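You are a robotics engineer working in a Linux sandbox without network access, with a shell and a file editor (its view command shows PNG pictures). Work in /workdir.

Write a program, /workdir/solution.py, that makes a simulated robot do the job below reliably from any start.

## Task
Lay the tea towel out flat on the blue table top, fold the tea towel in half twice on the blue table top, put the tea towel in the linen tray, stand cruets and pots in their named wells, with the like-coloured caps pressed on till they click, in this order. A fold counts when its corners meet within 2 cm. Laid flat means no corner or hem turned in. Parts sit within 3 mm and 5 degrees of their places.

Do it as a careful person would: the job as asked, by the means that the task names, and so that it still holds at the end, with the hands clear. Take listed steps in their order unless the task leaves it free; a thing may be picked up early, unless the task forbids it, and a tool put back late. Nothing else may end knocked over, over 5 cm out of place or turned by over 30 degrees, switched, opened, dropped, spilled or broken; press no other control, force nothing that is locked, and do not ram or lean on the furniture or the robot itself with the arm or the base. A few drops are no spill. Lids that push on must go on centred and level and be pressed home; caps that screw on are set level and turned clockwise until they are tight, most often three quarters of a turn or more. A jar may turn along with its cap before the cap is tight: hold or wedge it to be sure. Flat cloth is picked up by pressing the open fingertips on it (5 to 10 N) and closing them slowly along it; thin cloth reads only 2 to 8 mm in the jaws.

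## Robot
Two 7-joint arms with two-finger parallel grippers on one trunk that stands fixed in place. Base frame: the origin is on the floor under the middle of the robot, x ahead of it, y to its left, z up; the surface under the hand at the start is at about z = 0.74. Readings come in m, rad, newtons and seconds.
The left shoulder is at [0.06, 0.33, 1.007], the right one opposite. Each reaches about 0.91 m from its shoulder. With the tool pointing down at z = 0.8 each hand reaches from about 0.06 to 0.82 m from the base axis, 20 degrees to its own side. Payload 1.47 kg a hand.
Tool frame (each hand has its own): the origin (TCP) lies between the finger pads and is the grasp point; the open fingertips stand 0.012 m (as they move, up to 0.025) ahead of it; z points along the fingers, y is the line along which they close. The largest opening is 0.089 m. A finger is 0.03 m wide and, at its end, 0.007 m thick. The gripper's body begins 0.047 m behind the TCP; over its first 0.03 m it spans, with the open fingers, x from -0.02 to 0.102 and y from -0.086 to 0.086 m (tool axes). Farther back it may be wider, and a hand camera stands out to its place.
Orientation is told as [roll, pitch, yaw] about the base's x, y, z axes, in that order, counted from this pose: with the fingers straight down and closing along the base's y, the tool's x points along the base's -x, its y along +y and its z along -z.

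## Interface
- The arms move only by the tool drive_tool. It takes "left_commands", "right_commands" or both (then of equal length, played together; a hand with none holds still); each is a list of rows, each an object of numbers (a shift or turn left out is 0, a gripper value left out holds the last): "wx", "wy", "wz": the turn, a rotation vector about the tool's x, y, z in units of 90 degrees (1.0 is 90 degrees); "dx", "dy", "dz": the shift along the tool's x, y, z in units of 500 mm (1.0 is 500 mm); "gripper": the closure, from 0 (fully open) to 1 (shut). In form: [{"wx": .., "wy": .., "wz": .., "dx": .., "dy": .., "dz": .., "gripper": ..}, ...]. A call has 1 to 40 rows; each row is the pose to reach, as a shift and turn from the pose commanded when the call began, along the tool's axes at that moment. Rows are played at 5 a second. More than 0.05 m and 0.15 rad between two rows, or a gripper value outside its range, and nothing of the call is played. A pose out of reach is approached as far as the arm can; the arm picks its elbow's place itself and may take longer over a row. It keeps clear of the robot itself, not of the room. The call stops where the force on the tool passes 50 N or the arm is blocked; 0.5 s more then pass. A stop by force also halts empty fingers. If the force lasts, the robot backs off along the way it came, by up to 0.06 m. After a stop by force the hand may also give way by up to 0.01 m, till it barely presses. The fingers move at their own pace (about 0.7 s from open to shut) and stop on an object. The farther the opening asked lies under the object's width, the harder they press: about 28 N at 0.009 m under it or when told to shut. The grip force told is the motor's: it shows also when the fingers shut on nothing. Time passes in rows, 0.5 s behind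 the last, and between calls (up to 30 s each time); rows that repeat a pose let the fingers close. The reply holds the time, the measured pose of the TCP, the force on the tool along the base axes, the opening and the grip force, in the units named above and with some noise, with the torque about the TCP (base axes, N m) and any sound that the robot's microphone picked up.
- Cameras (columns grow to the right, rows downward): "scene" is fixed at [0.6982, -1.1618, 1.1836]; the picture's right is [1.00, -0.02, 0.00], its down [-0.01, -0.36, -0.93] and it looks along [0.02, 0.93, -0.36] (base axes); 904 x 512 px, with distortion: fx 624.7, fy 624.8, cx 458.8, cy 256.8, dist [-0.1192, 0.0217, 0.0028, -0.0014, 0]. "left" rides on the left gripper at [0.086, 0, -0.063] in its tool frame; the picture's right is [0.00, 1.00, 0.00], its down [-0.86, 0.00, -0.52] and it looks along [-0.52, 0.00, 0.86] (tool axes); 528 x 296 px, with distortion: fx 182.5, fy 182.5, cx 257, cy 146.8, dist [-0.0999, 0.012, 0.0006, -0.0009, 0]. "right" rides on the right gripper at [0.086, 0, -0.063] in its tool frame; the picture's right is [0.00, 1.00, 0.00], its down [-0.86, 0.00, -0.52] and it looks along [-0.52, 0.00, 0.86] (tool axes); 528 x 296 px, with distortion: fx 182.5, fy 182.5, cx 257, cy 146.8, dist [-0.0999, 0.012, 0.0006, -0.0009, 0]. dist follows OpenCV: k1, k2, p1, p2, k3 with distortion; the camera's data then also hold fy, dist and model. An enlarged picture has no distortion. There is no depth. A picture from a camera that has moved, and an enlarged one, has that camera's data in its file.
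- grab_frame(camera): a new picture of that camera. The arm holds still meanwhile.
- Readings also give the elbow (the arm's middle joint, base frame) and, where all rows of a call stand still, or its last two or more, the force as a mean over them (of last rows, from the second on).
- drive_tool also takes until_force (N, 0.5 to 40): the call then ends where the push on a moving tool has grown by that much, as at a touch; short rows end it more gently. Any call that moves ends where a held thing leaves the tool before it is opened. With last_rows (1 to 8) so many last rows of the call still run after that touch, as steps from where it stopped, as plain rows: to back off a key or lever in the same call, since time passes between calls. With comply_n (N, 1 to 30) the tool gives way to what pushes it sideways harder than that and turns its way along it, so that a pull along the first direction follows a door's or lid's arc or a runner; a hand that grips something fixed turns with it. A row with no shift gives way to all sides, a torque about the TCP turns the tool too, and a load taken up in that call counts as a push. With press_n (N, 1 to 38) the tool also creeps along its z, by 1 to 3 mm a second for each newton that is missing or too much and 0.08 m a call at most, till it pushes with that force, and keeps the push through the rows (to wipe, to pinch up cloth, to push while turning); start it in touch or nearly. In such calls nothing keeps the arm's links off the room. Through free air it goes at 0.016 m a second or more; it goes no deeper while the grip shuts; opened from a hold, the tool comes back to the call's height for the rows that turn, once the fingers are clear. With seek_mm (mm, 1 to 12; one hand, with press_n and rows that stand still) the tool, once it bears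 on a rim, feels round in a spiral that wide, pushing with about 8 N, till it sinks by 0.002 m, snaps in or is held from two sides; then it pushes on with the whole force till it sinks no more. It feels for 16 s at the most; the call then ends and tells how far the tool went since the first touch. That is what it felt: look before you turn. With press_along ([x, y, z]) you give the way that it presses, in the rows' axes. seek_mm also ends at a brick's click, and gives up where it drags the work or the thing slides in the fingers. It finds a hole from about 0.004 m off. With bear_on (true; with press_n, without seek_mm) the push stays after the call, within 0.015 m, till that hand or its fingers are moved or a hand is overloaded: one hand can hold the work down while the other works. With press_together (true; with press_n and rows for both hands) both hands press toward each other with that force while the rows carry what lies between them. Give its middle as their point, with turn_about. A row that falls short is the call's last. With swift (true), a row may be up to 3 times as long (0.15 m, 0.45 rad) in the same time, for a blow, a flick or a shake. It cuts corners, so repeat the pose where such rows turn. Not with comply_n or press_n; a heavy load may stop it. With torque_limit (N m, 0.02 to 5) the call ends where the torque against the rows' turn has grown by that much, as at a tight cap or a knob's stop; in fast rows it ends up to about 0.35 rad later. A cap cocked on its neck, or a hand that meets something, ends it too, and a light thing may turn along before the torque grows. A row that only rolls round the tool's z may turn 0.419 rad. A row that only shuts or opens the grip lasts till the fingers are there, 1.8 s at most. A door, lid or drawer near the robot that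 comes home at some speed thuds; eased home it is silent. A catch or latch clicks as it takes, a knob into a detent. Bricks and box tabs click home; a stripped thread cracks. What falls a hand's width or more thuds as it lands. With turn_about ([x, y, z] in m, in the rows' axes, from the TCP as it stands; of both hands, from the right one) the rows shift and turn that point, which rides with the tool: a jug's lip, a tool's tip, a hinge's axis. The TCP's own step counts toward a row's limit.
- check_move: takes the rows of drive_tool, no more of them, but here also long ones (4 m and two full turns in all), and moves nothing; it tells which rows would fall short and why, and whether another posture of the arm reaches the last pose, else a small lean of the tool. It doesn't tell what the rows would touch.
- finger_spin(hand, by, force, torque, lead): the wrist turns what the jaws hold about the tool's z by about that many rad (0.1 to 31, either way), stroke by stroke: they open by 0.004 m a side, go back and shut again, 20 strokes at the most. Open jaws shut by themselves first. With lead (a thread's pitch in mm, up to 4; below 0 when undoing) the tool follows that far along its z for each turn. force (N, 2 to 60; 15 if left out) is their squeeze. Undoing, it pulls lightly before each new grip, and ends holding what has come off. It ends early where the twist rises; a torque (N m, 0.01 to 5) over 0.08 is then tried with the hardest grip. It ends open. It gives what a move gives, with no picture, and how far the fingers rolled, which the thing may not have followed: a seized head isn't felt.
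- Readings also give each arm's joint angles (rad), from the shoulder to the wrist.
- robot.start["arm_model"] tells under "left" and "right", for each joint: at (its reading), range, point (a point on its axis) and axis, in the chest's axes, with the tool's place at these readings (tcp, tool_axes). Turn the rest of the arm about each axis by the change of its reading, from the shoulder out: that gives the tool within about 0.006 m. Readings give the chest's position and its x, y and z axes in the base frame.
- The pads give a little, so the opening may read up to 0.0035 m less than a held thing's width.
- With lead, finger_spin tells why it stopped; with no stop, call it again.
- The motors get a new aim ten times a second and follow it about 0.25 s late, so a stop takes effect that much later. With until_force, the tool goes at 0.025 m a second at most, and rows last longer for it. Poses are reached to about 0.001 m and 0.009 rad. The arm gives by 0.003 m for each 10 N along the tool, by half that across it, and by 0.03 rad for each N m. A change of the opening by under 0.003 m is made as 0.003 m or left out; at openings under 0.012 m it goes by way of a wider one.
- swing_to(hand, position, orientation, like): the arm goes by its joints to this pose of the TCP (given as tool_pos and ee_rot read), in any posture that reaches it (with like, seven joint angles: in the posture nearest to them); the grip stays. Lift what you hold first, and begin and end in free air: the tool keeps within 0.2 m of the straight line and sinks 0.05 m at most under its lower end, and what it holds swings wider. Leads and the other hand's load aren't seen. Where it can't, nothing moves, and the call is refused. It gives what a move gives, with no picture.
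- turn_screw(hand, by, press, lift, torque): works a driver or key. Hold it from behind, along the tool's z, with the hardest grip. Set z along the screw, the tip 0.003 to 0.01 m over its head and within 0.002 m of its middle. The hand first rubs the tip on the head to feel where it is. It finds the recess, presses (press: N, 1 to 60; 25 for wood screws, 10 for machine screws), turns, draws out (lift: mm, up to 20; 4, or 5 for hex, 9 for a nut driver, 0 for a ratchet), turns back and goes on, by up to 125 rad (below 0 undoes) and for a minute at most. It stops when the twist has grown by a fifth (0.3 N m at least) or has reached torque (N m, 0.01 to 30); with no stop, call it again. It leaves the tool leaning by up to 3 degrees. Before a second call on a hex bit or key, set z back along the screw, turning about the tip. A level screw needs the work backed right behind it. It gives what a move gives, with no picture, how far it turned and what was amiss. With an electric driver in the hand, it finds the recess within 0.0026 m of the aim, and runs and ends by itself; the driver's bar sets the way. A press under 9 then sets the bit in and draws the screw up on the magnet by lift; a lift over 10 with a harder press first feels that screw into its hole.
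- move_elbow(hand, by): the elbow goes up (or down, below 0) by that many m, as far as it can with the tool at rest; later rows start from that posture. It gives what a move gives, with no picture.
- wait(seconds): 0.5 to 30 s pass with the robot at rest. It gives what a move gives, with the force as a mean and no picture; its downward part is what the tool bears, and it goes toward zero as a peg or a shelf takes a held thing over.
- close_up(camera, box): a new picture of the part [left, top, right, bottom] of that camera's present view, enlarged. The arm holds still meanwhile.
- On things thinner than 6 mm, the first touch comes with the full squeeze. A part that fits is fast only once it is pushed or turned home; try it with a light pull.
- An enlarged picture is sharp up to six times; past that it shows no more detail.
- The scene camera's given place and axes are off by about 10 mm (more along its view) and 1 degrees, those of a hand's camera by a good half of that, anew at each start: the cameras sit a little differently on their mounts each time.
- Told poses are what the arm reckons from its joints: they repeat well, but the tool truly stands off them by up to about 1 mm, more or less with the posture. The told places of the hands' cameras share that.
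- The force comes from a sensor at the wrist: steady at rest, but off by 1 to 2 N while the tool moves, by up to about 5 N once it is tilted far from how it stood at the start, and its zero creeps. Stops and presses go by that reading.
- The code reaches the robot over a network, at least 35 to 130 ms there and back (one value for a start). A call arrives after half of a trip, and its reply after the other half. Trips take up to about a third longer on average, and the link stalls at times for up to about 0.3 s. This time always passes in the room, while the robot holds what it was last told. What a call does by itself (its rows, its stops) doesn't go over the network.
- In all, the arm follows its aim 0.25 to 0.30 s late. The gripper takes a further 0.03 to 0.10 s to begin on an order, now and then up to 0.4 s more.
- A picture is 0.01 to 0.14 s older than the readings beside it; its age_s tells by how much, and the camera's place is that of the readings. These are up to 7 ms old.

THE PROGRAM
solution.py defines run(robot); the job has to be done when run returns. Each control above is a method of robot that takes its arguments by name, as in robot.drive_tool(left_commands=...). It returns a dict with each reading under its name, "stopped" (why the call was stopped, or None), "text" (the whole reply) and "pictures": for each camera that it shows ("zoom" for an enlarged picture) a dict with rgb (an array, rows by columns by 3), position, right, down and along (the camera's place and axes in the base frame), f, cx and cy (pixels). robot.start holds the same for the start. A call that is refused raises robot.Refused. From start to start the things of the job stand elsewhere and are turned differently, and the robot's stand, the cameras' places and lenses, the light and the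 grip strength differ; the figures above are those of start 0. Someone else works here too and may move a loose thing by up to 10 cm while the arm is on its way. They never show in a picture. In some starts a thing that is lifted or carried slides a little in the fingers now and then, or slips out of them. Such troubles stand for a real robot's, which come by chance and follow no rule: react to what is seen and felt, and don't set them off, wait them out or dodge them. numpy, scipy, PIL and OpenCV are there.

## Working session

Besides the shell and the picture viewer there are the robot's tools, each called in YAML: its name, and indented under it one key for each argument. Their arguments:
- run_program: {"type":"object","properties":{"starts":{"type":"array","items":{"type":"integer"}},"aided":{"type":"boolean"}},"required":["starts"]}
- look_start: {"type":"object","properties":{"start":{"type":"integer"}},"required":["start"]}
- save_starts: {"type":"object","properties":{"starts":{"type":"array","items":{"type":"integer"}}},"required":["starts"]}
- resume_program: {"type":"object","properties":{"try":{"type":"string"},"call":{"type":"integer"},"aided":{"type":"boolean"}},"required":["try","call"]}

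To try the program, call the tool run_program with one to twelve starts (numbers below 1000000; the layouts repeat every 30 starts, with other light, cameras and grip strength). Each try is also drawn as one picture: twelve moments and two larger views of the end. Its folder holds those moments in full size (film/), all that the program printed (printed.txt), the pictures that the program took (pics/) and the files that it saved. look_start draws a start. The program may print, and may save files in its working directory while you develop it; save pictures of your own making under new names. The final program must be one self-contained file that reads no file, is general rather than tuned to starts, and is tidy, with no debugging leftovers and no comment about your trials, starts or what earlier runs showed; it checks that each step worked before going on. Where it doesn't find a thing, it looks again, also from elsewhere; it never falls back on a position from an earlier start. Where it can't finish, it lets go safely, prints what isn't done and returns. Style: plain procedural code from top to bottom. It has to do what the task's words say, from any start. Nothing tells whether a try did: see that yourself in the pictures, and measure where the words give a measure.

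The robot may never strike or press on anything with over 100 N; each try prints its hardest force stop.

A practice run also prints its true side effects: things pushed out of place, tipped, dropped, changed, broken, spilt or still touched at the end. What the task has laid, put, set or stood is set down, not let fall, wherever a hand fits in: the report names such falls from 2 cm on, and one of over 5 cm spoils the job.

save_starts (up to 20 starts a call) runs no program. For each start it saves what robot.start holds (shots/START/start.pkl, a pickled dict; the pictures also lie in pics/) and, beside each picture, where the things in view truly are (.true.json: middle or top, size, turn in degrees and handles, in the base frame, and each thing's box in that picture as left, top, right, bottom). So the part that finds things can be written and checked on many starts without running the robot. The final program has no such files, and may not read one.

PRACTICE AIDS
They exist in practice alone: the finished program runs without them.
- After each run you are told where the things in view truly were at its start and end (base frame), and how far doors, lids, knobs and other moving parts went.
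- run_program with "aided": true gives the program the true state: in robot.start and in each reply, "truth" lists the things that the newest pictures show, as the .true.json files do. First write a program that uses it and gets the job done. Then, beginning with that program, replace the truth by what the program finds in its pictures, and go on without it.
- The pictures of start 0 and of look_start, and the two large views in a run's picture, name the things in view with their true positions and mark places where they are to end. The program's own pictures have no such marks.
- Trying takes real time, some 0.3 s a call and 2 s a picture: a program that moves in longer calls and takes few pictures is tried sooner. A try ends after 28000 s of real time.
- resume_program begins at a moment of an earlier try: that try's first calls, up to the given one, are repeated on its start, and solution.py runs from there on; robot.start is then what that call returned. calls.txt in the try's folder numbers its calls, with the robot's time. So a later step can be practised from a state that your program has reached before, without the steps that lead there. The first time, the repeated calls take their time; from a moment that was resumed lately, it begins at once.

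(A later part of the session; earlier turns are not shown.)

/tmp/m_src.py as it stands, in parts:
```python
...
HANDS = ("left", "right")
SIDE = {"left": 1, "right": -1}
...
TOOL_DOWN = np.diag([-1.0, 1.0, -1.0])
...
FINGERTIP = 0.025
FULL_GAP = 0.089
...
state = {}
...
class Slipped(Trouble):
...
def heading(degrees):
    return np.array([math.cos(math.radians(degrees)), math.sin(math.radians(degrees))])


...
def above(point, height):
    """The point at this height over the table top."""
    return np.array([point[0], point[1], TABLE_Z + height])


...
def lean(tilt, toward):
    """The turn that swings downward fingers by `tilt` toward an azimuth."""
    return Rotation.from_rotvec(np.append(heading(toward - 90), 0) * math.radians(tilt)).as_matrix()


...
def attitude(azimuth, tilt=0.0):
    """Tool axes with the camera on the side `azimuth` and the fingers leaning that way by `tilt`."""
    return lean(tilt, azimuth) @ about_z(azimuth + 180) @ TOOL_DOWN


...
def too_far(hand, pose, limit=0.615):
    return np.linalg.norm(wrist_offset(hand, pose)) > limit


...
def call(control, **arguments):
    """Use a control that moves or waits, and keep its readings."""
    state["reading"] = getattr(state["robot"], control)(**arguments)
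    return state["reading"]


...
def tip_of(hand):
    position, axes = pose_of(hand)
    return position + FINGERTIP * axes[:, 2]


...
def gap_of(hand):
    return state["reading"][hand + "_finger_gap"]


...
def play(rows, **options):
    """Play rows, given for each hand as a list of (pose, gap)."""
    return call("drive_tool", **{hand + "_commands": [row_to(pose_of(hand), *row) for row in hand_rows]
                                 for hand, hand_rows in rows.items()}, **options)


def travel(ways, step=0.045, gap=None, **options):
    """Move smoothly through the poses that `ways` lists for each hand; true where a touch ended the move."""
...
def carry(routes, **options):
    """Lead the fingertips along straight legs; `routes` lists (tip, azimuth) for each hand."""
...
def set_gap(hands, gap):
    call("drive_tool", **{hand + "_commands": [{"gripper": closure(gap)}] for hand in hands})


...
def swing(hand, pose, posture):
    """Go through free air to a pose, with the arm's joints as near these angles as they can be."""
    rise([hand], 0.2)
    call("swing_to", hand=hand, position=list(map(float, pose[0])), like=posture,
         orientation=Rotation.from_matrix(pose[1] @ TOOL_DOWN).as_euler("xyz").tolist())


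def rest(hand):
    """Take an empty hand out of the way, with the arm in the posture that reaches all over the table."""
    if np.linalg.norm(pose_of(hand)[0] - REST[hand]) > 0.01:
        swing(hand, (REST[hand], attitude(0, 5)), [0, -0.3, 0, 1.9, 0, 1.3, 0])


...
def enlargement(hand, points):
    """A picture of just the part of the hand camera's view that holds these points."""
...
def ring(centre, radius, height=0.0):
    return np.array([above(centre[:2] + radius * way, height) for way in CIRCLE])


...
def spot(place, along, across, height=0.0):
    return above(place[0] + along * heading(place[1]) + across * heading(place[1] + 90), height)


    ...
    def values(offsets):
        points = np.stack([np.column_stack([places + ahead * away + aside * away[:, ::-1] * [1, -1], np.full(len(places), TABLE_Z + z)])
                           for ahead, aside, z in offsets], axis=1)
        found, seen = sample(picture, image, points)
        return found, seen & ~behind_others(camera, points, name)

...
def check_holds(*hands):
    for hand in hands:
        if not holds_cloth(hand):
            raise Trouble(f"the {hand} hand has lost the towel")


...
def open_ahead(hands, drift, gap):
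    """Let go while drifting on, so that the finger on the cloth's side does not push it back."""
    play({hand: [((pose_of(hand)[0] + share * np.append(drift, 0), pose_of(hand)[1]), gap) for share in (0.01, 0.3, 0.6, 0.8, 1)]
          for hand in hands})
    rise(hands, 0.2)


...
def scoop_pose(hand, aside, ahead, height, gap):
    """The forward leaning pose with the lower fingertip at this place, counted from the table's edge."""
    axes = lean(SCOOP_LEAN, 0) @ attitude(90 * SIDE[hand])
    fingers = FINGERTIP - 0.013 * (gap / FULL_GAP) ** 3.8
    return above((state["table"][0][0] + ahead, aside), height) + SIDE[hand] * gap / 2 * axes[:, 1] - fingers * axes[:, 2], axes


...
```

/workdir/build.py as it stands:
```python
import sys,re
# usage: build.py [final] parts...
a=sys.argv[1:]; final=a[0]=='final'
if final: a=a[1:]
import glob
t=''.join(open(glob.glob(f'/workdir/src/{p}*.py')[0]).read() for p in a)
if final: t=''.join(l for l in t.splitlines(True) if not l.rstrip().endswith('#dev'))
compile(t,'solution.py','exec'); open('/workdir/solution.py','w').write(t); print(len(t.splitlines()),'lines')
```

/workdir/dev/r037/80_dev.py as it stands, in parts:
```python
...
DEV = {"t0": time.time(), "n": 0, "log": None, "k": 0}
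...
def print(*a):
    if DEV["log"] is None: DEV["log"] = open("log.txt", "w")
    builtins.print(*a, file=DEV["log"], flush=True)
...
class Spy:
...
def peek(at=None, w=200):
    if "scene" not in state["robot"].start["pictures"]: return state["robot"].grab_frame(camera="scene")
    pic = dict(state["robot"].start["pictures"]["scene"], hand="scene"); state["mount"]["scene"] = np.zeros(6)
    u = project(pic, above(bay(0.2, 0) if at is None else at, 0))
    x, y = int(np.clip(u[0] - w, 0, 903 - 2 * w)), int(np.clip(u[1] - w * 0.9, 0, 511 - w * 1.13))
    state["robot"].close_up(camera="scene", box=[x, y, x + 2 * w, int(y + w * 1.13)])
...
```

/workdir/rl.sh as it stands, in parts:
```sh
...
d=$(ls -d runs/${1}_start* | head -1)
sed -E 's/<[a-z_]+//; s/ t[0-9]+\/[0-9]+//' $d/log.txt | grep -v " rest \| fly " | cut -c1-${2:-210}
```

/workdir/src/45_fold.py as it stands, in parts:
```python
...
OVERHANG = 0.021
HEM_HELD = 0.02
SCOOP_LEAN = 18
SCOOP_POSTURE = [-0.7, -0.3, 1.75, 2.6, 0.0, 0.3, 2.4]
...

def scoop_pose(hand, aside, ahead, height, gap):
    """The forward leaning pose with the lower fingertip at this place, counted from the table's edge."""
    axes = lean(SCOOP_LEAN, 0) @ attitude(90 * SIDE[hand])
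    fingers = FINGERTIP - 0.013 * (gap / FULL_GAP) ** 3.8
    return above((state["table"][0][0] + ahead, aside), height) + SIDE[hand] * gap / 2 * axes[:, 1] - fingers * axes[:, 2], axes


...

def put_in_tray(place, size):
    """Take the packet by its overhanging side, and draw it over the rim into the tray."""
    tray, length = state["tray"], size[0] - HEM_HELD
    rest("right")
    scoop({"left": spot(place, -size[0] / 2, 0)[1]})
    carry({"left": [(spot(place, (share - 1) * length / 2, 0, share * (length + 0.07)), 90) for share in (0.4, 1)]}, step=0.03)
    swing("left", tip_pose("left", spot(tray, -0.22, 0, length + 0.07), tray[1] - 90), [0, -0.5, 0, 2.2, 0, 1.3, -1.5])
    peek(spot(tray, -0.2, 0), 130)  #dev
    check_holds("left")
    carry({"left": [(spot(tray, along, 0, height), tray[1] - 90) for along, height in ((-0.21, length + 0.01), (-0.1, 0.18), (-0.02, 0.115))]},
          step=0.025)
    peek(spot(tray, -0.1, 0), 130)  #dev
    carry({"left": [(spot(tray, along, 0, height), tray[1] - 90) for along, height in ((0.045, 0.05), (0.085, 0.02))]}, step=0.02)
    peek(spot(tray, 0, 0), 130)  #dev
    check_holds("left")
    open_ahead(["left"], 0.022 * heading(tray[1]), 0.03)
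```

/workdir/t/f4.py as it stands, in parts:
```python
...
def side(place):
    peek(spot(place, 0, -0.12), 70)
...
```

run_program:
  starts: [7,3]
  aided: true

```text
start 7: the program ran to its end; ended at 146 s after 51 calls; force stops 0; side effects: none; picture: runs/049_start7/film.png
truly, at the start (base frame, m): tea towel middle [0.634, 0.037, 0.758], its own corners [[0.765, 0.062, 0.741], [0.675, 0.086, 0.741], [0.514, -0.063, 0.777], [0.531, -0.071, 0.758]], 22% lying open; blue table top top [0.78, 0.05, 0.74], turned 90.0 degrees; linen tray top [0.695, 0.412, 0.745], turned -174.0 degrees; wooden cruet stand middle [0.734, -0.323, 0.752], turned -91.0 degrees; oil cruet middle [0.601, -0.362, 0.791], turned 176.0 degrees; vinegar cruet middle [0.496, -0.307, 0.791], turned 77.0 degrees; salt pot middle [0.538, -0.413, 0.77], turned -29.0 degrees; pepper pot middle [0.613, -0.167, 0.77], turned -3.0 degrees; green cruet cap middle [0.635, -0.446, 0.75], turned 177.0 degrees; purple cruet cap middle [0.73, -0.172, 0.75], turned 51.0 degrees; red thumb nut middle [0.57, -0.59, 0.748], turned 90.0 degrees; red thumb nut middle [0.66, -0.59, 0.748], turned 90.0 degrees; silver trough middle [0.55, -0.653, 0.748], turned -90.0 degrees
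truly, at the end (base frame, m): tea towel middle [0.634, 0.037, 0.757], its own corners [[0.765, 0.062, 0.741], [0.675, 0.086, 0.741], [0.516, -0.064, 0.776], [0.533, -0.074, 0.749]], 23% lying open; blue table top top [0.78, 0.05, 0.74], turned 90.0 degrees; linen tray top [0.695, 0.412, 0.745], turned -174.0 degrees; wooden cruet stand middle [0.734, -0.323, 0.752], turned -91.0 degrees; oil cruet middle [0.601, -0.362, 0.791], turned 176.0 degrees; vinegar cruet middle [0.496, -0.307, 0.791], turned 77.0 degrees; salt pot middle [0.538, -0.413, 0.77], turned -29.0 degrees; pepper pot middle [0.613, -0.167, 0.77], turned -3.0 degrees; green cruet cap middle [0.635, -0.446, 0.75], turned 177.0 degrees; purple cruet cap middle [0.73, -0.172, 0.75], turned 51.0 degrees; linen tray middle [0.695, 0.412, 0.765], turned -174.0 degrees; red thumb nut middle [0.57, -0.59, 0.748], turned 90.0 degrees; silver trough middle [0.55, -0.653, 0.748], turned -90.0 degrees

start 3: the program ran to its end; ended at 164 s after 57 calls; force stops 0; side effects: none; picture: runs/049_start3/film.png
truly, at the start (base frame, m): tea towel middle [0.542, 0.002, 0.76], its own corners [[0.653, 0.053, 0.742], [0.556, 0.077, 0.741], [0.479, -0.133, 0.744], [0.497, 0.016, 0.758]], 19% lying open; blue table top top [0.73, 0.0, 0.74], turned 90.0 degrees; linen tray top [0.672, 0.352, 0.745], turned -157.0 degrees; wooden cruet stand middle [0.814, -0.314, 0.752], turned -67.0 degrees; oil cruet middle [0.555, -0.322, 0.791], turned -89.0 degrees; vinegar cruet middle [0.535, -0.169, 0.791], turned -104.0 degrees; salt pot middle [0.416, -0.474, 0.77], turned 164.0 degrees; pepper pot middle [0.611, -0.409, 0.77], turned 161.0 degrees; green cruet cap middle [0.682, -0.153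, 0.75], turned 85.0 degrees; purple cruet cap middle [0.518, -0.236, 0.75], turned 163.0 degrees; red thumb nut middle [0.52, -0.64, 0.748], turned 90.0 degrees; red thumb nut middle [0.61, -0.64, 0.748], turned 90.0 degrees
truly, at the end (base frame, m): tea towel middle [0.543, 0.002, 0.76], its own corners [[0.653, 0.053, 0.742], [0.556, 0.077, 0.741], [0.505, -0.122, 0.748], [0.495, 0.016, 0.756]], 19% lying open; blue table top top [0.73, 0.0, 0.74], turned 90.0 degrees; linen tray top [0.672, 0.352, 0.745], turned -157.0 degrees; wooden cruet stand middle [0.814, -0.314, 0.752], turned -67.0 degrees; oil cruet middle [0.555, -0.322, 0.791], turned -89.0 degrees; vinegar cruet middle [0.535, -0.169, 0.791], turned -104.0 degrees; salt pot middle [0.416, -0.474, 0.77], turned 164.0 degrees; pepper pot middle [0.611, -0.409, 0.77], turned 161.0 degrees; green cruet cap middle [0.682, -0.153, 0.75], turned 85.0 degrees; purple cruet cap middle [0.518, -0.236, 0.75], turned 163.0 degrees; linen tray middle [0.672, 0.352, 0.765], turned -157.0 degrees; red thumb nut middle [0.52, -0.64, 0.748], turned 90.0 degrees; silver trough middle [0.5, -0.703, 0.748], turned -90.0 degrees
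```

```bash
cd /workdir && for s in 7 3; do sed -E 's/<[a-z_]+//; s/ t([0-9]+)\/[0-9]+/ t\1/; s/ F\[[-0-9,]+\] g[0-9.]+\/[0-9]+//g' runs/049_start$s/log.txt | grep -v " rise \| set_gap\|GRIP\|L\[420,300\|R\[370,-5" | cut -c1-240; done
```

```text
CASE 0.43 0
3 swing t10 L[466,93,917] E[36,244,1291] J[-40,-18,73,137,12,34,115]
4 swing t14 R[466,-93,916] E[35,-242,1290] J[-41,-18,73,137,13,34,114]
5 scoop t16 L[435,92,749] E[117,183,1259] J[-99,-23,141,145,25,4,111] R[435,-93,749] E[116,-182,1259] J[-99,-24,141,145,27,4,110]
6 scoop t20 L[436,93,776] E[97,197,1271] J[-89,-20,129,146,22,8,113] R[435,-93,776] E[98,-199,1272] J[-89,-20,129,146,20,8,114]
8 trail t24 L[698,92,864] E[282,181,1137] J[-139,-56,140,59,34,75,96] R[697,-91,864] E[282,-181,1139] J[-139,-56,141,59,33,75,96]
13 swing t38 L[465,-1,916] E[44,192,1270] J[-61,-24,100,124,19,39,119]
14 scoop t40 L[436,0,749] E[79,126,1223] J[-85,-36,134,131,39,15,111]
15 scoop t43 L[435,0,777] E[67,139,1235] J[-80,-33,128,132,35,19,114]
17  t47 L[528,0,1052] E[142,174,1246] J[-103,-30,120,77,26,87,110]
18 swing t52 L[413,302,1053] E[-14,318,1295] J[-4,-25,7,127,3,78,-78]
19  t55 L[610,336,880] E[211,339,1264] J[-5,20,5,105,-2,54,-79]
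CASE 0.23 0
22 swing t62 L[266,93,917] E[-180,294,1180] J[2,-60,56,159,41,56,113]
23 swing t65 R[265,-94,916] E[-183,-292,1175] J[1,-61,56,159,42,57,112]
24 scoop t69 L[233,93,769] E[11,294,1298] J[8,-15,54,171,-25,10,177] R[233,-93,768] E[11,-292,1298] J[7,-14,55,171,-23,10,174] !!left hand out of reach,approached as far as the arm can: row 7 (row 7: the arm would meet the robot's body; sho
TROUBLE the left hand did not get where it was sent
29 swing t84 L[266,0,916] E[-111,274,1244] J[-3,-40,65,145,29,48,131]
30 scoop t86 L[236,1,749] E[-53,194,1246] J[-35,-31,116,152,41,15,135]
31 scoop t90 L[236,0,776] E[-66,216,1252] J[-25,-31,104,153,37,21,137]
33  t93 L[328,1,1053] E[-8,264,1289] J[-17,-22,57,114,19,80,125]
34 swing t98 L[216,301,1053] E[-154,371,1209] J[11,-57,0,144,0,102,-69]
35  t101 L[411,337,880] E[31,346,1303] J[10,-16,-12,149,-4,47,-78]
CASE 0.28 -0.045
38 swing t108 L[315,48,917] E[-123,243,1225] J[-12,-47,64,148,38,48,114]
39 swing t111 R[316,-139,916] E[-166,-245,1182] J[-10,-60,54,160,45,54,98]
40 scoop t114 L[285,48,756] E[-44,186,1246] J[-38,-32,111,155,56,14,113] R[283,-138,769] E[27,-287,1300] J[-5,-14,49,173,-33,4,167] !!right hand out of reach,approached as far as the arm can: row 7 (row 7: the arm would meet the robot's bod
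TROUBLE the right hand did not get where it was sent
44 swing t125 L[420,301,1120] E[-20,342,1294] J[7,-26,-2,118,-1,83,6]
45 swing t128 L[316,-23,917] E[-67,237,1260] J[-17,-33,74,138,25,44,130]
46 scoop t130 L[285,-22,749] E[-23,161,1238] J[-50,-33,122,144,39,16,130]
47 scoop t134 L[285,-23,775] E[-32,181,1248] J[-42,-31,113,145,34,20,133]
49  t138 L[377,-22,1053] E[51,254,1295] J[-41,-13,81,104,13,78,128]
50 swing t142 L[263,302,1053] E[-149,364,1216] J[9,-56,-1,144,-1,91,-71]
51  t146 L[461,337,880] E[81,336,1304] J[9,-6,-10,139,-1,47,-80]
CASE 0.33 -0.11
3 swing t11 L[365,-17,917] E[-2,245,1285] J[-25,-21,77,135,9,39,136]
4 swing t14 R[365,-203,917] E[-121,-224,1218] J[-20,-51,48,161,41,47,85]
5 scoop t17 L[335,-16,756] E[32,162,1251] J[-67,-28,129,143,22,13,136] R[335,-202,760] E[77,-264,1297] J[-57,-12,73,169,-66,-7,174] !!right hand out of reach,approached as far as the arm can: row 7 (row 7: the arm would meet the robot's bod
6 scoop t21 L[335,-18,776] E[27,178,1261] J[-61,-25,122,143,18,16,139] R[334,-204,775] E[46,-296,1302] J[-12,-12,36,174,-32,0,145]
8 trail t26 L[597,-19,864] E[207,133,1176] J[-118,-48,136,76,33,69,106] R[598,-201,865] E[211,-282,1259] J[20,22,-7,105,3,53,101]
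13 swing t39 L[366,-55,917] E[36,241,1290] J[-40,-14,94,128,-1,41,146]
14 scoop t41 L[335,-55,748] E[35,143,1237] J[-71,-32,134,136,21,15,139]
15 scoop t45 L[336,-55,776] E[29,161,1250] J[-65,-28,127,136,17,19,141]
17  t49 L[429,-55,1053] E[95,208,1276] J[-85,-18,122,89,16,82,126]
18 swing t54 L[313,302,1053] E[-107,355,1252] J[8,-45,-1,140,-1,85,-73]
19  t57 L[511,338,881] E[128,329,1297] J[7,3,-8,129,1,48,-81]
CASE 0.38 0
21 swing t61 L[419,300,1120] E[-21,342,1293] J[8,-26,-2,118,-1,83,6]
22 swing t64 L[416,93,916] E[-37,215,1264] J[-31,-33,67,143,32,39,104]
23 swing t67 R[416,-93,916] E[-38,-215,1263] J[-31,-33,68,143,32,39,104]
24 scoop t70 L[386,92,749] E[75,179,1263] J[-81,-23,132,151,43,3,103] R[384,-92,749] E[71,-178,1263] J[-79,-23,131,151,43,4,103]
25 scoop t74 L[385,94,776] E[46,192,1270] J[-64,-22,114,153,38,9,107] R[386,-94,776] E[48,-195,1272] J[-65,-21,114,152,38,9,106]
27 trail t78 L[647,92,864] E[230,149,1171] J[-124,-50,128,79,40,70,91] R[647,-92,865] E[229,-149,1172] J[-123,-50,128,80,40,70,91]
32 swing t92 L[416,0,917] E[30,236,1288] J[-40,-17,85,131,7,37,132]
33 scoop t94 L[384,0,749] E[63,149,1243] J[-79,-30,134,139,27,11,125]
34 scoop t98 L[386,0,775] E[56,168,1257] J[-74,-26,127,140,22,15,127]
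36  t102 L[477,0,1053] E[107,212,1276] J[-90,-19,119,89,16,82,117]
37 swing t106 L[363,302,1053] E[-64,320,1277] J[-2,-35,6,134,3,81,-78]
38  t110 L[560,336,879] E[170,335,1283] J[-4,12,3,118,-1,51,-80]
CASE 0.28 -0.02
41 swing t117 L[315,73,917] E[-130,254,1223] J[-9,-48,60,152,38,48,112]
42 swing t120 R[315,-113,916] E[-157,-245,1192] J[-10,-56,57,157,44,53,102]
43 scoop t123 L[285,73,750] E[-24,193,1258] J[-41,-27,114,159,57,9,110] R[286,-113,749] E[47,-244,1292] J[-44,-14,91,168,-36,0,173]
44 scoop t127 L[285,73,775] E[-56,215,1256] J[-26,-31,98,160,53,16,113] R[286,-113,776] E[21,-281,1298] J[-7,-14,58,170,-17,6,158]
46 trail t132 L[547,72,864] E[147,144,1223] J[-102,-38,120,104,37,61,94] R[547,-111,865] E[201,-293,1267] J[8,19,17,111,-7,51,119]
51 swing t145 L[316,-10,917] E[-80,237,1252] J[-16,-36,72,140,28,45,127]
52 scoop t147 L[285,-10,749] E[-23,166,1241] J[-49,-32,121,147,42,15,127]
53 scoop t151 L[286,-10,775] E[-37,185,1248] J[-40,-31,111,147,37,19,131]
55  t155 L[378,-11,1054] E[41,250,1293] J[-38,-15,77,105,15,79,125]
56 swing t159 L[263,302,1053] E[-149,365,1216] J[9,-56,-1,144,-1,91,-72]
57  t164 L[460,337,880] E[81,335,1304] J[9,-6,-9,139,-2,47,-79]
```

```bash
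cd /workdir && cat > src/94_probe.py <<'E'
def run(robot):
    state.update(robot=Spy(robot), reading=robot.start, mount={hand: np.zeros(6) for hand in HANDS}, things={}, heap=[], wells=None, done=[], taken=None)
    DEV["joints"] = 1
    like = np.radians({7: [-20,-35,105,162,70,18,108], 3: [-20,-50,105,160,90,35,100], 1: [-60,-19,116,162,100,2,47], 0: [-81,-17,144,147,150,-13,3]}[DEV["id"]]).tolist()
    rest("right"); wide = .084; hand = "left"
    for front, y in ((.23, .093), (.28, .138), (.33, .203), (.33, .093)):
        print("CASE", front, y)
        state["table"] = (np.array([front, -.5]), np.array([front + .7, .5]))
        try:
            rest("left")
            swing(hand, scoop_pose(hand, y, 0.0, 0.15, wide), like)
            pose = scoop_pose(hand, y, -0.04, 0.02, wide)
            call("swing_to", hand=hand, position=list(map(float, pose[0])), like=like, orientation=Rotation.from_matrix(pose[1] @ TOOL_DOWN).as_euler("xyz").tolist())
            travel({hand: [scoop_pose(hand, y, -0.03, -0.018, wide)]}, step=0.02, gap=wide)
            way = [(-0.02, -0.018), (-0.014, -0.018), (-0.01, -0.017), (-0.009, -0.011), (-0.007, -0.004), (-0.003, 0.002), (0.002, 0.006)]
            way = [(*station, wide) for station in way]
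            way += [(0.005 + 0.008 * share, 0.009 + 0.003 * share, (1 - share) * wide) for share in np.linspace(0, 1, 8)]
            play({hand: [(scoop_pose(hand, y, *station), station[2]) for station in way]})
            place = np.array([front + .137, y]), 0
            carry({hand: [(spot(place, a, 0, h), 90) for a, h in ((-.07, .085), (0, .13), (.13, .1))]}, step=0.025)
        except (Trouble, robot.Refused) as e:
            print("TROUBLE", e, state["reading"]["text"][:300])
E
python3 build.py 10 20 30 35 40 45 50 80 94
```

```text
1799 lines
```

run_program:
  starts: [7,3,1,0]

```text
start 7: the program ran to its end; ended at 39 s after 19 calls; force stops 0; side effects: none; picture: runs/050_start7/film.png
truly, at the start (base frame, m): tea towel middle [0.634, 0.037, 0.758], its own corners [[0.765, 0.062, 0.741], [0.675, 0.086, 0.741], [0.514, -0.063, 0.777], [0.531, -0.071, 0.758]], 22% lying open; blue table top top [0.78, 0.05, 0.74], turned 90.0 degrees; linen tray top [0.695, 0.412, 0.745], turned -174.0 degrees; wooden cruet stand middle [0.734, -0.323, 0.752], turned -91.0 degrees; oil cruet middle [0.601, -0.362, 0.791], turned 176.0 degrees; vinegar cruet middle [0.496, -0.307, 0.791], turned 77.0 degrees; salt pot middle [0.538, -0.413, 0.77], turned -29.0 degrees; pepper pot middle [0.613, -0.167, 0.77], turned -3.0 degrees; green cruet cap middle [0.635, -0.446, 0.75], turned 177.0 degrees; purple cruet cap middle [0.73, -0.172, 0.75], turned 51.0 degrees; red thumb nut middle [0.57, -0.59, 0.748], turned 90.0 degrees; red thumb nut middle [0.66, -0.59, 0.748], turned 90.0 degrees; silver trough middle [0.55, -0.653, 0.748], turned -90.0 degrees
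truly, at the end (base frame, m): tea towel middle [0.634, 0.037, 0.758], its own corners [[0.765, 0.062, 0.741], [0.675, 0.086, 0.741], [0.514, -0.063, 0.777], [0.531, -0.071, 0.758]], 22% lying open; blue table top top [0.78, 0.05, 0.74], turned 90.0 degrees; linen tray top [0.695, 0.412, 0.745], turned -174.0 degrees; wooden cruet stand middle [0.734, -0.323, 0.752], turned -91.0 degrees; oil cruet middle [0.601, -0.362, 0.791], turned 176.0 degrees; vinegar cruet middle [0.496, -0.307, 0.791], turned 77.0 degrees; salt pot middle [0.538, -0.413, 0.77], turned -29.0 degrees; pepper pot middle [0.613, -0.167, 0.77], turned -3.0 degrees; green cruet cap middle [0.635, -0.446, 0.75], turned 177.0 degrees; purple cruet cap middle [0.73, -0.172, 0.75], turned 51.0 degrees; linen tray middle [0.695, 0.412, 0.765], turned -174.0 degrees; red thumb nut middle [0.57, -0.59, 0.748], turned 90.0 degrees; silver trough middle [0.55, -0.653, 0.748], turned -90.0 degrees

start 3: the program ran to its end; ended at 26 s after 15 calls; force stops 0; side effects: none; picture: runs/050_start3/film.png
truly, at the start (base frame, m): tea towel middle [0.542, 0.002, 0.76], its own corners [[0.653, 0.053, 0.742], [0.556, 0.077, 0.741], [0.479, -0.133, 0.744], [0.497, 0.016, 0.758]], 19% lying open; blue table top top [0.73, 0.0, 0.74], turned 90.0 degrees; linen tray top [0.672, 0.352, 0.745], turned -157.0 degrees; wooden cruet stand middle [0.814, -0.314, 0.752], turned -67.0 degrees; oil cruet middle [0.555, -0.322, 0.791], turned -89.0 degrees; vinegar cruet middle [0.535, -0.169, 0.791], turned -104.0 degrees; salt pot middle [0.416, -0.474, 0.77], turned 164.0 degrees; pepper pot middle [0.611, -0.409, 0.77], turned 161.0 degrees; green cruet cap middle [0.682, -0.153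, 0.75], turned 85.0 degrees; purple cruet cap middle [0.518, -0.236, 0.75], turned 163.0 degrees; red thumb nut middle [0.52, -0.64, 0.748], turned 90.0 degrees; red thumb nut middle [0.61, -0.64, 0.748], turned 90.0 degrees
truly, at the end (base frame, m): tea towel middle [0.542, 0.002, 0.76], its own corners [[0.653, 0.053, 0.742], [0.556, 0.077, 0.741], [0.479, -0.133, 0.744], [0.497, 0.016, 0.758]], 19% lying open; blue table top top [0.73, 0.0, 0.74], turned 90.0 degrees; linen tray top [0.672, 0.352, 0.745], turned -157.0 degrees; wooden cruet stand middle [0.814, -0.314, 0.752], turned -67.0 degrees; oil cruet middle [0.555, -0.322, 0.791], turned -89.0 degrees; vinegar cruet middle [0.535, -0.169, 0.791], turned -104.0 degrees; salt pot middle [0.416, -0.474, 0.77], turned 164.0 degrees; pepper pot middle [0.611, -0.409, 0.77], turned 161.0 degrees; green cruet cap middle [0.682, -0.153, 0.75], turned 85.0 degrees; purple cruet cap middle [0.518, -0.236, 0.75], turned 163.0 degrees; red thumb nut middle [0.52, -0.64, 0.748], turned 90.0 degrees; silver trough middle [0.5, -0.703, 0.748], turned -90.0 degrees; linen tray middle [0.672, 0.352, 0.765], turned -157.0 degrees

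start 1: the program ran to its end; ended at 39 s after 19 calls; force stops 0; side effects: none; picture: runs/050_start1/film.png
truly, at the start (base frame, m): tea towel middle [0.617, 0.092, 0.762], its own corners [[0.741, 0.092, 0.742], [0.657, 0.135, 0.741], [0.49, 0.009, 0.776], [0.575, 0.096, 0.78]], 18% lying open; blue table top top [0.73, 0.05, 0.74], turned 90.0 degrees; linen tray top [0.691, 0.447, 0.745], turned 178.0 degrees; wooden cruet stand middle [0.772, -0.218, 0.752], turned 110.0 degrees; oil cruet middle [0.485, -0.371, 0.791], turned -10.0 degrees; vinegar cruet middle [0.595, -0.367, 0.791], turned -153.0 degrees; salt pot middle [0.779, -0.397, 0.77], turned 6.0 degrees; pepper pot middle [0.43, -0.164, 0.77], turned 32.0 degrees; green cruet cap middle [0.505, -0.17, 0.75], turned -157.0 degrees; purple cruet cap middle [0.569, -0.434, 0.75], turned -77.0 degrees; silver trough middle [0.5, -0.653, 0.748], turned -90.0 degrees; red thumb nut middle [0.52, -0.59, 0.748], turned 90.0 degrees; silver trough middle [0.5, -0.719, 0.748], turned -90.0 degrees; silver trough middle [0.5, -0.785, 0.748], turned -90.0 degrees; red thumb nut middle [0.61, -0.59, 0.748], turned 90.0 degrees
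truly, at the end (base frame, m): tea towel middle [0.617, 0.092, 0.762], its own corners [[0.741, 0.092, 0.742], [0.657, 0.135, 0.741], [0.49, 0.009, 0.776], [0.575, 0.096, 0.78]], 18% lying open; blue table top top [0.73, 0.05, 0.74], turned 90.0 degrees; linen tray top [0.691, 0.447, 0.745], turned 178.0 degrees; wooden cruet stand middle [0.772, -0.218, 0.752], turned 110.0 degrees; oil cruet middle [0.485, -0.371, 0.791], turned -10.0 degrees; vinegar cruet middle [0.595, -0.367, 0.791], turned -153.0 degrees; salt pot middle [0.779, -0.397, 0.77], turned 6.0 degrees; pepper pot middle [0.43, -0.164, 0.77], turned 32.0 degrees; green cruet cap middle [0.505, -0.17, 0.75], turned -157.0 degrees; purple cruet cap middle [0.569, -0.434, 0.75], turned -77.0 degrees; linen tray middle [0.691, 0.447, 0.765], turned 178.0 degrees; red thumb nut middle [0.52, -0.59, 0.748], turned 90.0 degrees; silver trough middle [0.5, -0.653, 0.748], turned -90.0 degrees; silver trough middle [0.5, -0.719, 0.748], turned -90.0 degrees; red thumb nut middle [0.61, -0.59, 0.748], turned 90.0 degrees

start 0: the program ran to its end; ended at 59 s after 22 calls; force stops 0; side effects: none; picture: runs/050_start0/film.png
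truly, at the start (base frame, m): tea towel middle [0.587, -0.026, 0.761], its own corners [[0.717, -0.022, 0.742], [0.633, 0.023, 0.741], [0.48, -0.128, 0.743], [0.536, -0.037, 0.765]], 20% lying open; blue table top top [0.73, -0.05, 0.74], turned 90.0 degrees; linen tray top [0.635, 0.284, 0.745], turned -169.0 degrees; wooden cruet stand middle [0.7, -0.28, 0.752], turned -64.0 degrees; oil cruet middle [0.447, -0.491, 0.791], turned -36.0 degrees; vinegar cruet middle [0.532, -0.456, 0.791], turned 26.0 degrees; salt pot middle [0.447, -0.415, 0.77], turned 53.0 degrees; pepper pot middle [0.502, -0.56, 0.77], turned 71.0 degrees; green cruet cap middle [0.485, -0.32, 0.75], turned 74.0 degrees; purple cruet cap middle [0.532, -0.201, 0.75], turned -57.0 degrees; linen tray middle [0.635, 0.284, 0.765], turned -169.0 degrees; red thumb nut middle [0.52, -0.69, 0.748], turned 90.0 degrees; red thumb nut middle [0.61, -0.69, 0.748], turned 90.0 degrees
truly, at the end (base frame, m): tea towel middle [0.587, -0.026, 0.761], its own corners [[0.717, -0.022, 0.742], [0.633, 0.023, 0.741], [0.48, -0.128, 0.743], [0.536, -0.037, 0.765]], 20% lying open; blue table top top [0.73, -0.05, 0.74], turned 90.0 degrees; linen tray top [0.635, 0.284, 0.745], turned -169.0 degrees; wooden cruet stand middle [0.7, -0.28, 0.752], turned -64.0 degrees; oil cruet middle [0.447, -0.491, 0.791], turned -36.0 degrees; vinegar cruet middle [0.532, -0.456, 0.791], turned 26.0 degrees; salt pot middle [0.447, -0.415, 0.77], turned 53.0 degrees; pepper pot middle [0.502, -0.56, 0.77], turned 71.0 degrees; green cruet cap middle [0.485, -0.32, 0.75], turned 74.0 degrees; purple cruet cap middle [0.532, -0.201, 0.75], turned -57.0 degrees; linen tray middle [0.635, 0.284, 0.765], turned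 -169.0 degrees; red thumb nut middle [0.52, -0.69, 0.748], turned 90.0 degrees
```

```bash
cd /workdir && for s in 7 3 1 0; do echo "=== $s"; sed -E 's/<[a-z_]+//; s/ t([0-9]+)\/[0-9]+//; s/ F\[[-0-9,]+\] g[0-9.]+\/[0-9]+//g' runs/050_start$s/log.txt | grep -v " rise \| set_gap\|GRIP\|L\[4[12].,30\|R\[370,-5" | cut -c1-260; done
```

```text
=== 7
CASE 0.23 0.093
3 swing L[266,93,917] E[-194,268,1149] J[-4,-66,59,158,48,62,107]
TROUBLE it found no way there; nothing moved t: 10.1
left_tool_pos: [0.2657, 0.0934, 0.9166]
left_ee_rot: [0.309, 0.0, -1.571]
left_force: [0.0, 0.1, 0.3]
left_ft_torque: [-0.01, 0.0, 0.01]
left_finger_gap: 0.0888
left_grip_force: 0.1
left_joint angles: [-0.066, -1.159, 1.028, 2.751, 0.833, 1.084, 1.874]
left_elbow: [-0.194, 0.268, 1.1489]
rig
CASE 0.28 0.138
6 swing L[316,139,916] E[-178,202,1131] J[-19,-70,59,158,55,64,90]
TROUBLE it found no way there; nothing moved t: 16.7
left_tool_pos: [0.3155, 0.1386, 0.9165]
left_ee_rot: [0.314, -0.001, -1.569]
left_force: [0.3, 0.3, 0.1]
left_ft_torque: [-0.03, 0.03, 0.0]
left_finger_gap: 0.0888
left_grip_force: 0.1
left_joint angles: [-0.326, -1.227, 1.037, 2.766, 0.96, 1.119, 1.571]
left_elbow: [-0.1779, 0.2019, 1.1312]
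CASE 0.33 0.203
9 swing L[366,202,917] E[-129,147,1146] J[-34,-67,58,158,59,62,72]
TROUBLE it found no way there; nothing moved t: 22.6
left_tool_pos: [0.3657, 0.2025, 0.9169]
left_ee_rot: [0.312, -0.005, -1.571]
left_force: [0.1, 0.0, 0.1]
left_ft_torque: [0.0, 0.01, 0.01]
left_finger_gap: 0.0888
left_grip_force: 0.0
left_joint angles: [-0.6, -1.171, 1.019, 2.763, 1.025, 1.087, 1.264]
left_elbow: [-0.129, 0.1469, 1.146]
rig
CASE 0.33 0.093
12 swing L[366,93,916] E[-107,201,1216] J[-25,-49,65,148,45,49,98]
13 _run_code L[325,92,787] E[-62,189,1239] J[-33,-37,96,157,63,23,97]
14 _run_code L[335,93,749] E[-16,158,1238] J[-51,-34,115,153,75,14,86]
15 _run_code L[336,93,776] E[-44,176,1240] J[-40,-35,102,155,66,20,93]
16  L[597,93,866] E[181,130,1191] J[-110,-47,118,94,44,68,88]
=== 3
CASE 0.23 0.093
3 swing L[266,93,916] E[-209,214,1062] J[-14,-84,63,156,60,77,98]
TROUBLE it found no way there; nothing moved t: 9.9
left_tool_pos: [0.2655, 0.0928, 0.9163]
left_ee_rot: [0.314, 0.003, -1.571]
left_force: [-1.1, 0.5, -0.3]
left_ft_torque: [-0.08, -0.17, -0.01]
left_finger_gap: 0.0888
left_grip_force: 0.1
left_joint angles: [-0.248, -1.464, 1.098, 2.717, 1.051, 1.351, 1.702]
left_elbow: [-0.209, 0.214, 1.062
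CASE 0.28 0.138
6 swing L[315,138,917] E[-178,201,1131] J[-19,-70,59,158,55,64,90]
TROUBLE it found no way there; nothing moved t: 16.5
left_tool_pos: [0.3152, 0.1379, 0.917]
left_ee_rot: [0.312, -0.002, -1.567]
left_force: [-0.9, 0.5, -0.2]
left_ft_torque: [-0.07, -0.14, -0.01]
left_finger_gap: 0.0888
left_grip_force: 0.1
left_joint angles: [-0.326, -1.227, 1.037, 2.763, 0.96, 1.122, 1.574]
left_elbow: [-0.1779, 0.201, 1.13
CASE 0.33 0.203
9 swing L[365,204,916] E[-119,106,1085] J[-42,-79,61,157,66,74,67]
TROUBLE it found no way there; nothing moved t: 22.6
left_tool_pos: [0.3654, 0.2038, 0.9162]
left_ee_rot: [0.314, 0.004, -1.565]
left_force: [-1.0, 0.7, -0.6]
left_ft_torque: [-0.1, -0.17, -0.02]
left_finger_gap: 0.0888
left_grip_force: 0.1
left_joint angles: [-0.735, -1.386, 1.073, 2.742, 1.159, 1.292, 1.173]
left_elbow: [-0.1188, 0.106, 1.08
CASE 0.33 0.093
TROUBLE it found no way there; nothing moved t: 26.1
left_tool_pos: [0.42, 0.2999, 1.1196]
left_ee_rot: [0.007, 0.086, -3.141]
left_force: [-0.3, 0.6, -0.6]
left_ft_torque: [-0.09, -0.05, 0.0]
left_finger_gap: 0.0888
left_grip_force: 0.1
left_joint angles: [0.136, -0.452, -0.038, 2.058, -0.019, 1.45, 0.103]
left_elbow: [-0.02, 0.3428, 1.2929]

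=== 1
CASE 0.23 0.093
3 swing L[266,93,917] E[-195,269,1148] J[-4,-67,59,158,48,62,107]
TROUBLE it found no way there; nothing moved t: 10.4
left_tool_pos: [0.2659, 0.0931, 0.9166]
left_ee_rot: [0.316, 0.0, -1.571]
left_force: [-0.5, -0.3, 0.0]
left_ft_torque: [0.05, -0.1, 0.03]
left_finger_gap: 0.0888
left_grip_force: 0.0
left_joint angles: [-0.065, -1.164, 1.031, 2.754, 0.836, 1.08, 1.876]
left_elbow: [-0.1951, 0.269, 1.1481]
r
CASE 0.28 0.138
6 swing L[316,139,917] E[-172,227,1162] J[-14,-64,57,159,49,58,94]
TROUBLE it found no way there; nothing moved t: 17.0
left_tool_pos: [0.3158, 0.1386, 0.9167]
left_ee_rot: [0.316, -0.002, -1.569]
left_force: [0.0, -0.7, 0.0]
left_ft_torque: [0.11, -0.04, 0.04]
left_finger_gap: 0.0888
left_grip_force: 0.2
left_joint angles: [-0.243, -1.114, 0.991, 2.78, 0.86, 1.012, 1.649]
left_elbow: [-0.1722, 0.2271, 1.162]
CASE 0.33 0.203
9 swing L[366,204,917] E[-128,146,1146] J[-35,-67,58,158,58,62,73]
TROUBLE it found no way there; nothing moved t: 22.9
left_tool_pos: [0.3657, 0.2036, 0.9167]
left_ee_rot: [0.311, -0.002, -1.567]
left_force: [-0.2, -0.7, 0.4]
left_ft_torque: [0.1, -0.06, 0.05]
left_finger_gap: 0.0888
left_grip_force: 0.1
left_joint angles: [-0.604, -1.171, 1.021, 2.763, 1.021, 1.089, 1.267]
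left_elbow: [-0.128, 0.1459, 1.146
CASE 0.33 0.093
12 swing L[366,93,917] E[-107,200,1216] J[-25,-49,65,148,45,49,98]
13 _run_code L[326,93,787] E[-137,152,1141] J[-31,-62,94,155,82,45,87]
14 _run_code L[336,93,749] E[-111,125,1139] J[-39,-61,104,152,90,40,81]
15 _run_code L[335,94,776] E[-120,140,1149] J[-35,-60,97,154,84,42,84]
16  L[597,94,864] E[175,101,1157] J[-105,-56,107,92,55,75,82]
=== 0
CASE 0.23 0.093
3 swing L[265,93,917] E[97,321,1302] J[-64,9,134,134,149,-50,1]
4 _run_code L[226,93,786] E[48,226,1285] J[-65,-12,140,144,155,-25,8]
5 _run_code L[236,93,750] E[45,189,1269] J[-71,-20,144,143,159,-17,4]
6 _run_code L[235,94,775] E[52,214,1281] J[-70,-14,143,143,156,-22,6]
7  L[287,93,839] E[121,245,1286] J[-121,-10,170,127,177,-41,-38] !!left hand out of reach,approached as far as the arm can: row 5 (row 5: joint 3,5 at its end (1 is at the shoulder); short by 0.024 m and 0.07 rad)
TROUBLE the left hand did not get where it was sent t: 20.4
left_tool_pos: [0.2873, 0.0929, 0.8394]
left_ee_rot: [0.079, 0.018, -1.567]
left_force: [-0.3, 0.2, 0.1]
left_ft_torque: [-0.04, -0.05, 0.0]
left_finger_gap: 0.0
left_grip_force: 21.3
left_joint angles: [-2.112, -0.183, 2.972, 2.21, 3.081, -0.714, -0.656]
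left_elbow: [0.121, 0.2449, 1.2859]

CASE 0.28 0.138
10 swing L[315,138,916] E[107,350,1300] J[-73,13,132,136,145,-48,-9]
11 _run_code L[276,139,787] E[73,247,1293] J[-74,-8,137,149,147,-21,4]
12 _run_code L[285,137,748] E[75,203,1276] J[-82,-17,143,147,152,-12,-1]
13 _run_code L[286,138,776] E[80,235,1288] J[-84,-10,145,148,147,-19,3]
14  L[338,138,840] E[142,255,1283] J[-133,-12,171,125,176,-41,-49] !!left hand out of reach,approached as far as the arm can: row 5 (row 5: joint 3,5 at its end (1 is at the shoulder); short by 0.024 m and 0.087 rad)
TROUBLE the left hand did not get where it was sent t: 39.6
left_tool_pos: [0.3375, 0.1378, 0.8402]
left_ee_rot: [0.077, 0.032, -1.566]
left_force: [-0.1, 0.2, 0.0]
left_ft_torque: [-0.04, -0.01, 0.0]
left_finger_gap: 0.0
left_grip_force: 21.9
left_joint angles: [-2.33, -0.204, 2.99, 2.178, 3.079, -0.721, -0.857]
left_elbow: [0.1421, 0.2551, 1.2827]

CASE 0.33 0.203
17 swing L[365,203,917] E[120,395,1291] J[-77,21,122,137,138,-48,-18]
18 _run_code L[326,203,787] E[96,274,1297] J[-85,-4,129,151,144,-17,-11]
19 _run_code L[335,203,749] E[110,229,1282] J[-100,-14,141,149,151,-8,-18]
20 _run_code L[335,203,776] E[107,266,1294] J[-108,-6,152,150,140,-15,-8]
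21  L[379,202,831] E[157,277,1283] J[-148,-12,172,126,176,-38,-62] !!left hand out of reach,approached as far as the arm can: row 4 (row 4: joint 3,5 at its end (1 is at the shoulder); short by 0.012 m and 0.052 rad)
TROUBLE the left hand did not get where it was sent t: 57.9
left_tool_pos: [0.3793, 0.2025, 0.8307]
left_ee_rot: [0.105, 0.026, -1.571]
left_force: [-0.2, 0.1, 0.2]
left_ft_torque: [-0.01, -0.02, 0.01]
left_finger_gap: 0.0
left_grip_force: 21.3
left_joint angles: [-2.576, -0.206, 3.007, 2.199, 3.077, -0.656, -1.087]
left_elbow: [0.1569, 0.2771, 1.282
CASE 0.33 0.093
TROUBLE the left hand did not get where it was sent t: 59.4
left_tool_pos: [0.3786, 0.2027, 0.9438]
left_ee_rot: [0.099, 0.027, -1.569]
left_force: [-0.2, 0.3, 0.0]
left_ft_torque: [-0.05, -0.02, 0.0]
left_finger_gap: 0.0
left_grip_force: 21.4
left_joint angles: [-2.496, -0.037, 2.927, 2.054, 3.072, -0.972, -1.101]
left_elbow: [0.116, 0.3019, 1.298]
```

```bash
cd /workdir && python3 - <<'E'
p='/workdir/src/45_fold.py'; t=open(p).read()
a=t.index('def scoop_pose'); b=t.index('def put_in_tray')
t=t[:a]+'''def hem_pose(hand, tip, slant, tilt=0):
    """The pose for a hem that lies across, leaning to the left by `slant`, and forward by `tilt` or as far as the reach asks."""
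    axes = lean(tilt, 0) @ lean(slant, 90) @ attitude(90 * SIDE[hand])
    pose = tip - FINGERTIP * axes[:, 2], axes
    return hem_pose(hand, tip, slant, tilt + 2) if too_far(hand, pose, 0.595) and tilt < 40 else pose


def scoop(asides, slant=0.0):
    """Slip a finger of each hand under the overhanging side, raise that and close the jaws on all its layers."""
    wide = 0.084

    def pose(hand, ahead, height, gap=wide):
        """With the lower fingertip at this place, counted from the table's edge."""
        position, axes = hem_pose(hand, above((state["table"][0][0] + ahead, asides[hand]), height), slant, SCOOP_LEAN)
        return position + axes @ [0, SIDE[hand] * gap / 2, 0.013 * (gap / FULL_GAP) ** 3.8], axes

    for hand in asides:
        swing(hand, pose(hand, 0.0, 0.15), SCOOP_POSTURE)
    travel({hand: [pose(hand, -0.028, 0.01), pose(hand, -0.026, -0.017)] for hand in asides}, step=0.03, gap=wide)
    way = [(-0.02, -0.018), (-0.014, -0.018), (-0.01, -0.017), (-0.009, -0.011), (-0.007, -0.004), (-0.003, 0.002), (0.002, 0.006)]
    way = [(*station, wide) for station in way]
    way += [(0.005 + DEV.get("fwd", 0.008) * share, 0.009 + 0.003 * share, (1 - share) * wide) for share in np.linspace(0, 1, 8)]
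    play({hand: [(pose(hand, *station), station[2]) for station in way] for hand in asides})
    set_gap(list(asides), 0.0)
    print("GRIP", [gap_of(hand) for hand in asides]); peek([state["table"][0][0], min(asides.values())], 60)  #dev
    check_holds(*asides)


def fold_by_hem(place, size):
    """Take the halved towel by its overhanging side and lay that on its far side.

    Off the middle of the table the hands lean sideways, or the nearer arm would meet its own shoulder."""
    reach, slant = size[0] / 2 - HEM_HELD, 100 * place[0][1]

    def way(hand, stations):
        return [hem_pose(hand, spot(place, along * reach, SIDE[hand] * (HEM_SPAN - 0.001) / 2, height), slant, tilt)
                for along, height, tilt in stations]

    scoop({hand: spot(place, -reach, SIDE[hand] * HEM_SPAN / 2)[1] for hand in HANDS}, slant)
    travel({hand: way(hand, [(-0.5, 0.083, 6), (0, 0.13, 0)]) for hand in HANDS}, step=0.025)
    DEV["shots"] += [dict(enlargement(hand, ring(spot(place, 0.11, 0.1 * SIDE[hand]), 0.1)), tag="arc", truth=DEV["truth"], place=place, size=size, tip=tip_of(hand)) for hand in HANDS]  #dev
    travel({hand: way(hand, [(0.45, 0.097, 0), (0.8, 0.048, 0), (0.985, 0.013, 0)]) for hand in HANDS}, step=0.02)
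    check_holds(*HANDS)
    peek(spot(place, 0.08, -0.12), 70)  #dev
    open_ahead(HANDS, 0.05 * heading(place[1]), 0.04)


'''+t[b:]
t=t.replace("HEM_HELD = 0.02\n","HEM_HELD, HEM_SPAN = 0.02, 0.154\n")
open(p,'w').write(t)
E
cat > src/94_probe.py <<'E'
def run(robot):
    state.update(robot=Spy(robot), reading=robot.start, mount={hand: np.zeros(6) for hand in HANDS}, things={}, heap=[], wells=None, done=[], taken=None)
    DEV["joints"] = 1
    g = globals(); g["check_holds"] = lambda *a: 0; g["peek"] = lambda *a: 0
    cases = {7: ((.23, 0), (.28, -.045), (.43, 0)), 3: ((.33, -.115), (.28, -0.06), (.23, -.02))}[DEV["id"]]
    for front, y in cases:
        print("CASE", front, y)
        state["table"] = (np.array([front, -.5]), np.array([front + .7, .5]))
        try:
            rest("right"); rest("left")
            scoop({hand: y + .077 * SIDE[hand] for hand in HANDS}, 100 * y)
            place = np.array([front + .137, y]), 0
            travel({hand: [hem_pose(hand, spot(place, a, .0765 * SIDE[hand], h), 100 * y, t) for a, h, t in ((-.07, .083, 6), (0, .13, 0), (.135, .12, 0))] for hand in HANDS}, step=0.025)
        except (Trouble, robot.Refused) as e:
            print("TROUBLE", e, [l for l in state["reading"]["text"].split("\n") if "reach" in l])
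E
python3 build.py 10 20 30 35 40 45 50 80 94
```

```text
1804 lines
```

run_program:
  starts: [7,3]
  aided: true

```text
start 7: the program ran to its end; ended at 80 s after 28 calls; force stops 0; side effects: none; picture: runs/051_start7/film.png
truly, at the start (base frame, m): tea towel middle [0.634, 0.037, 0.758], its own corners [[0.765, 0.062, 0.741], [0.675, 0.086, 0.741], [0.514, -0.063, 0.777], [0.531, -0.071, 0.758]], 22% lying open; blue table top top [0.78, 0.05, 0.74], turned 90.0 degrees; linen tray top [0.695, 0.412, 0.745], turned -174.0 degrees; wooden cruet stand middle [0.734, -0.323, 0.752], turned -91.0 degrees; oil cruet middle [0.601, -0.362, 0.791], turned 176.0 degrees; vinegar cruet middle [0.496, -0.307, 0.791], turned 77.0 degrees; salt pot middle [0.538, -0.413, 0.77], turned -29.0 degrees; pepper pot middle [0.613, -0.167, 0.77], turned -3.0 degrees; green cruet cap middle [0.635, -0.446, 0.75], turned 177.0 degrees; purple cruet cap middle [0.73, -0.172, 0.75], turned 51.0 degrees; red thumb nut middle [0.57, -0.59, 0.748], turned 90.0 degrees; red thumb nut middle [0.66, -0.59, 0.748], turned 90.0 degrees; silver trough middle [0.55, -0.653, 0.748], turned -90.0 degrees
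truly, at the end (base frame, m): tea towel middle [0.634, 0.037, 0.758], its own corners [[0.765, 0.062, 0.741], [0.675, 0.086, 0.741], [0.513, -0.062, 0.777], [0.531, -0.071, 0.757]], 22% lying open; blue table top top [0.78, 0.05, 0.74], turned 90.0 degrees; linen tray top [0.695, 0.412, 0.745], turned -174.0 degrees; wooden cruet stand middle [0.734, -0.323, 0.752], turned -91.0 degrees; oil cruet middle [0.601, -0.362, 0.791], turned 176.0 degrees; vinegar cruet middle [0.496, -0.307, 0.791], turned 77.0 degrees; salt pot middle [0.538, -0.413, 0.77], turned -29.0 degrees; pepper pot middle [0.613, -0.167, 0.77], turned -3.0 degrees; green cruet cap middle [0.635, -0.446, 0.75], turned 177.0 degrees; purple cruet cap middle [0.73, -0.172, 0.75], turned 51.0 degrees; linen tray middle [0.695, 0.412, 0.765], turned -174.0 degrees

start 3: the program ran to its end; ended at 74 s after 25 calls; force stops 0; side effects: none; picture: runs/051_start3/film.png
truly, at the start (base frame, m): tea towel middle [0.542, 0.002, 0.76], its own corners [[0.653, 0.053, 0.742], [0.556, 0.077, 0.741], [0.479, -0.133, 0.744], [0.497, 0.016, 0.758]], 19% lying open; blue table top top [0.73, 0.0, 0.74], turned 90.0 degrees; linen tray top [0.672, 0.352, 0.745], turned -157.0 degrees; wooden cruet stand middle [0.814, -0.314, 0.752], turned -67.0 degrees; oil cruet middle [0.555, -0.322, 0.791], turned -89.0 degrees; vinegar cruet middle [0.535, -0.169, 0.791], turned -104.0 degrees; salt pot middle [0.416, -0.474, 0.77], turned 164.0 degrees; pepper pot middle [0.611, -0.409, 0.77], turned 161.0 degrees; green cruet cap middle [0.682, -0.153, 0.75], turned 85.0 degrees; purple cruet cap middle [0.518, -0.236, 0.75], turned 163.0 degrees; red thumb nut middle [0.52, -0.64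, 0.748], turned 90.0 degrees; red thumb nut middle [0.61, -0.64, 0.748], turned 90.0 degrees
truly, at the end (base frame, m): tea towel middle [0.542, 0.002, 0.76], its own corners [[0.653, 0.053, 0.742], [0.556, 0.077, 0.741], [0.479, -0.133, 0.744], [0.497, 0.016, 0.758]], 19% lying open; blue table top top [0.73, 0.0, 0.74], turned 90.0 degrees; linen tray top [0.672, 0.352, 0.745], turned -157.0 degrees; wooden cruet stand middle [0.814, -0.314, 0.752], turned -67.0 degrees; oil cruet middle [0.555, -0.322, 0.791], turned -89.0 degrees; vinegar cruet middle [0.535, -0.169, 0.791], turned -104.0 degrees; salt pot middle [0.416, -0.474, 0.77], turned 164.0 degrees; pepper pot middle [0.611, -0.409, 0.77], turned 161.0 degrees; green cruet cap middle [0.682, -0.153, 0.75], turned 85.0 degrees; purple cruet cap middle [0.518, -0.236, 0.75], turned 163.0 degrees
```

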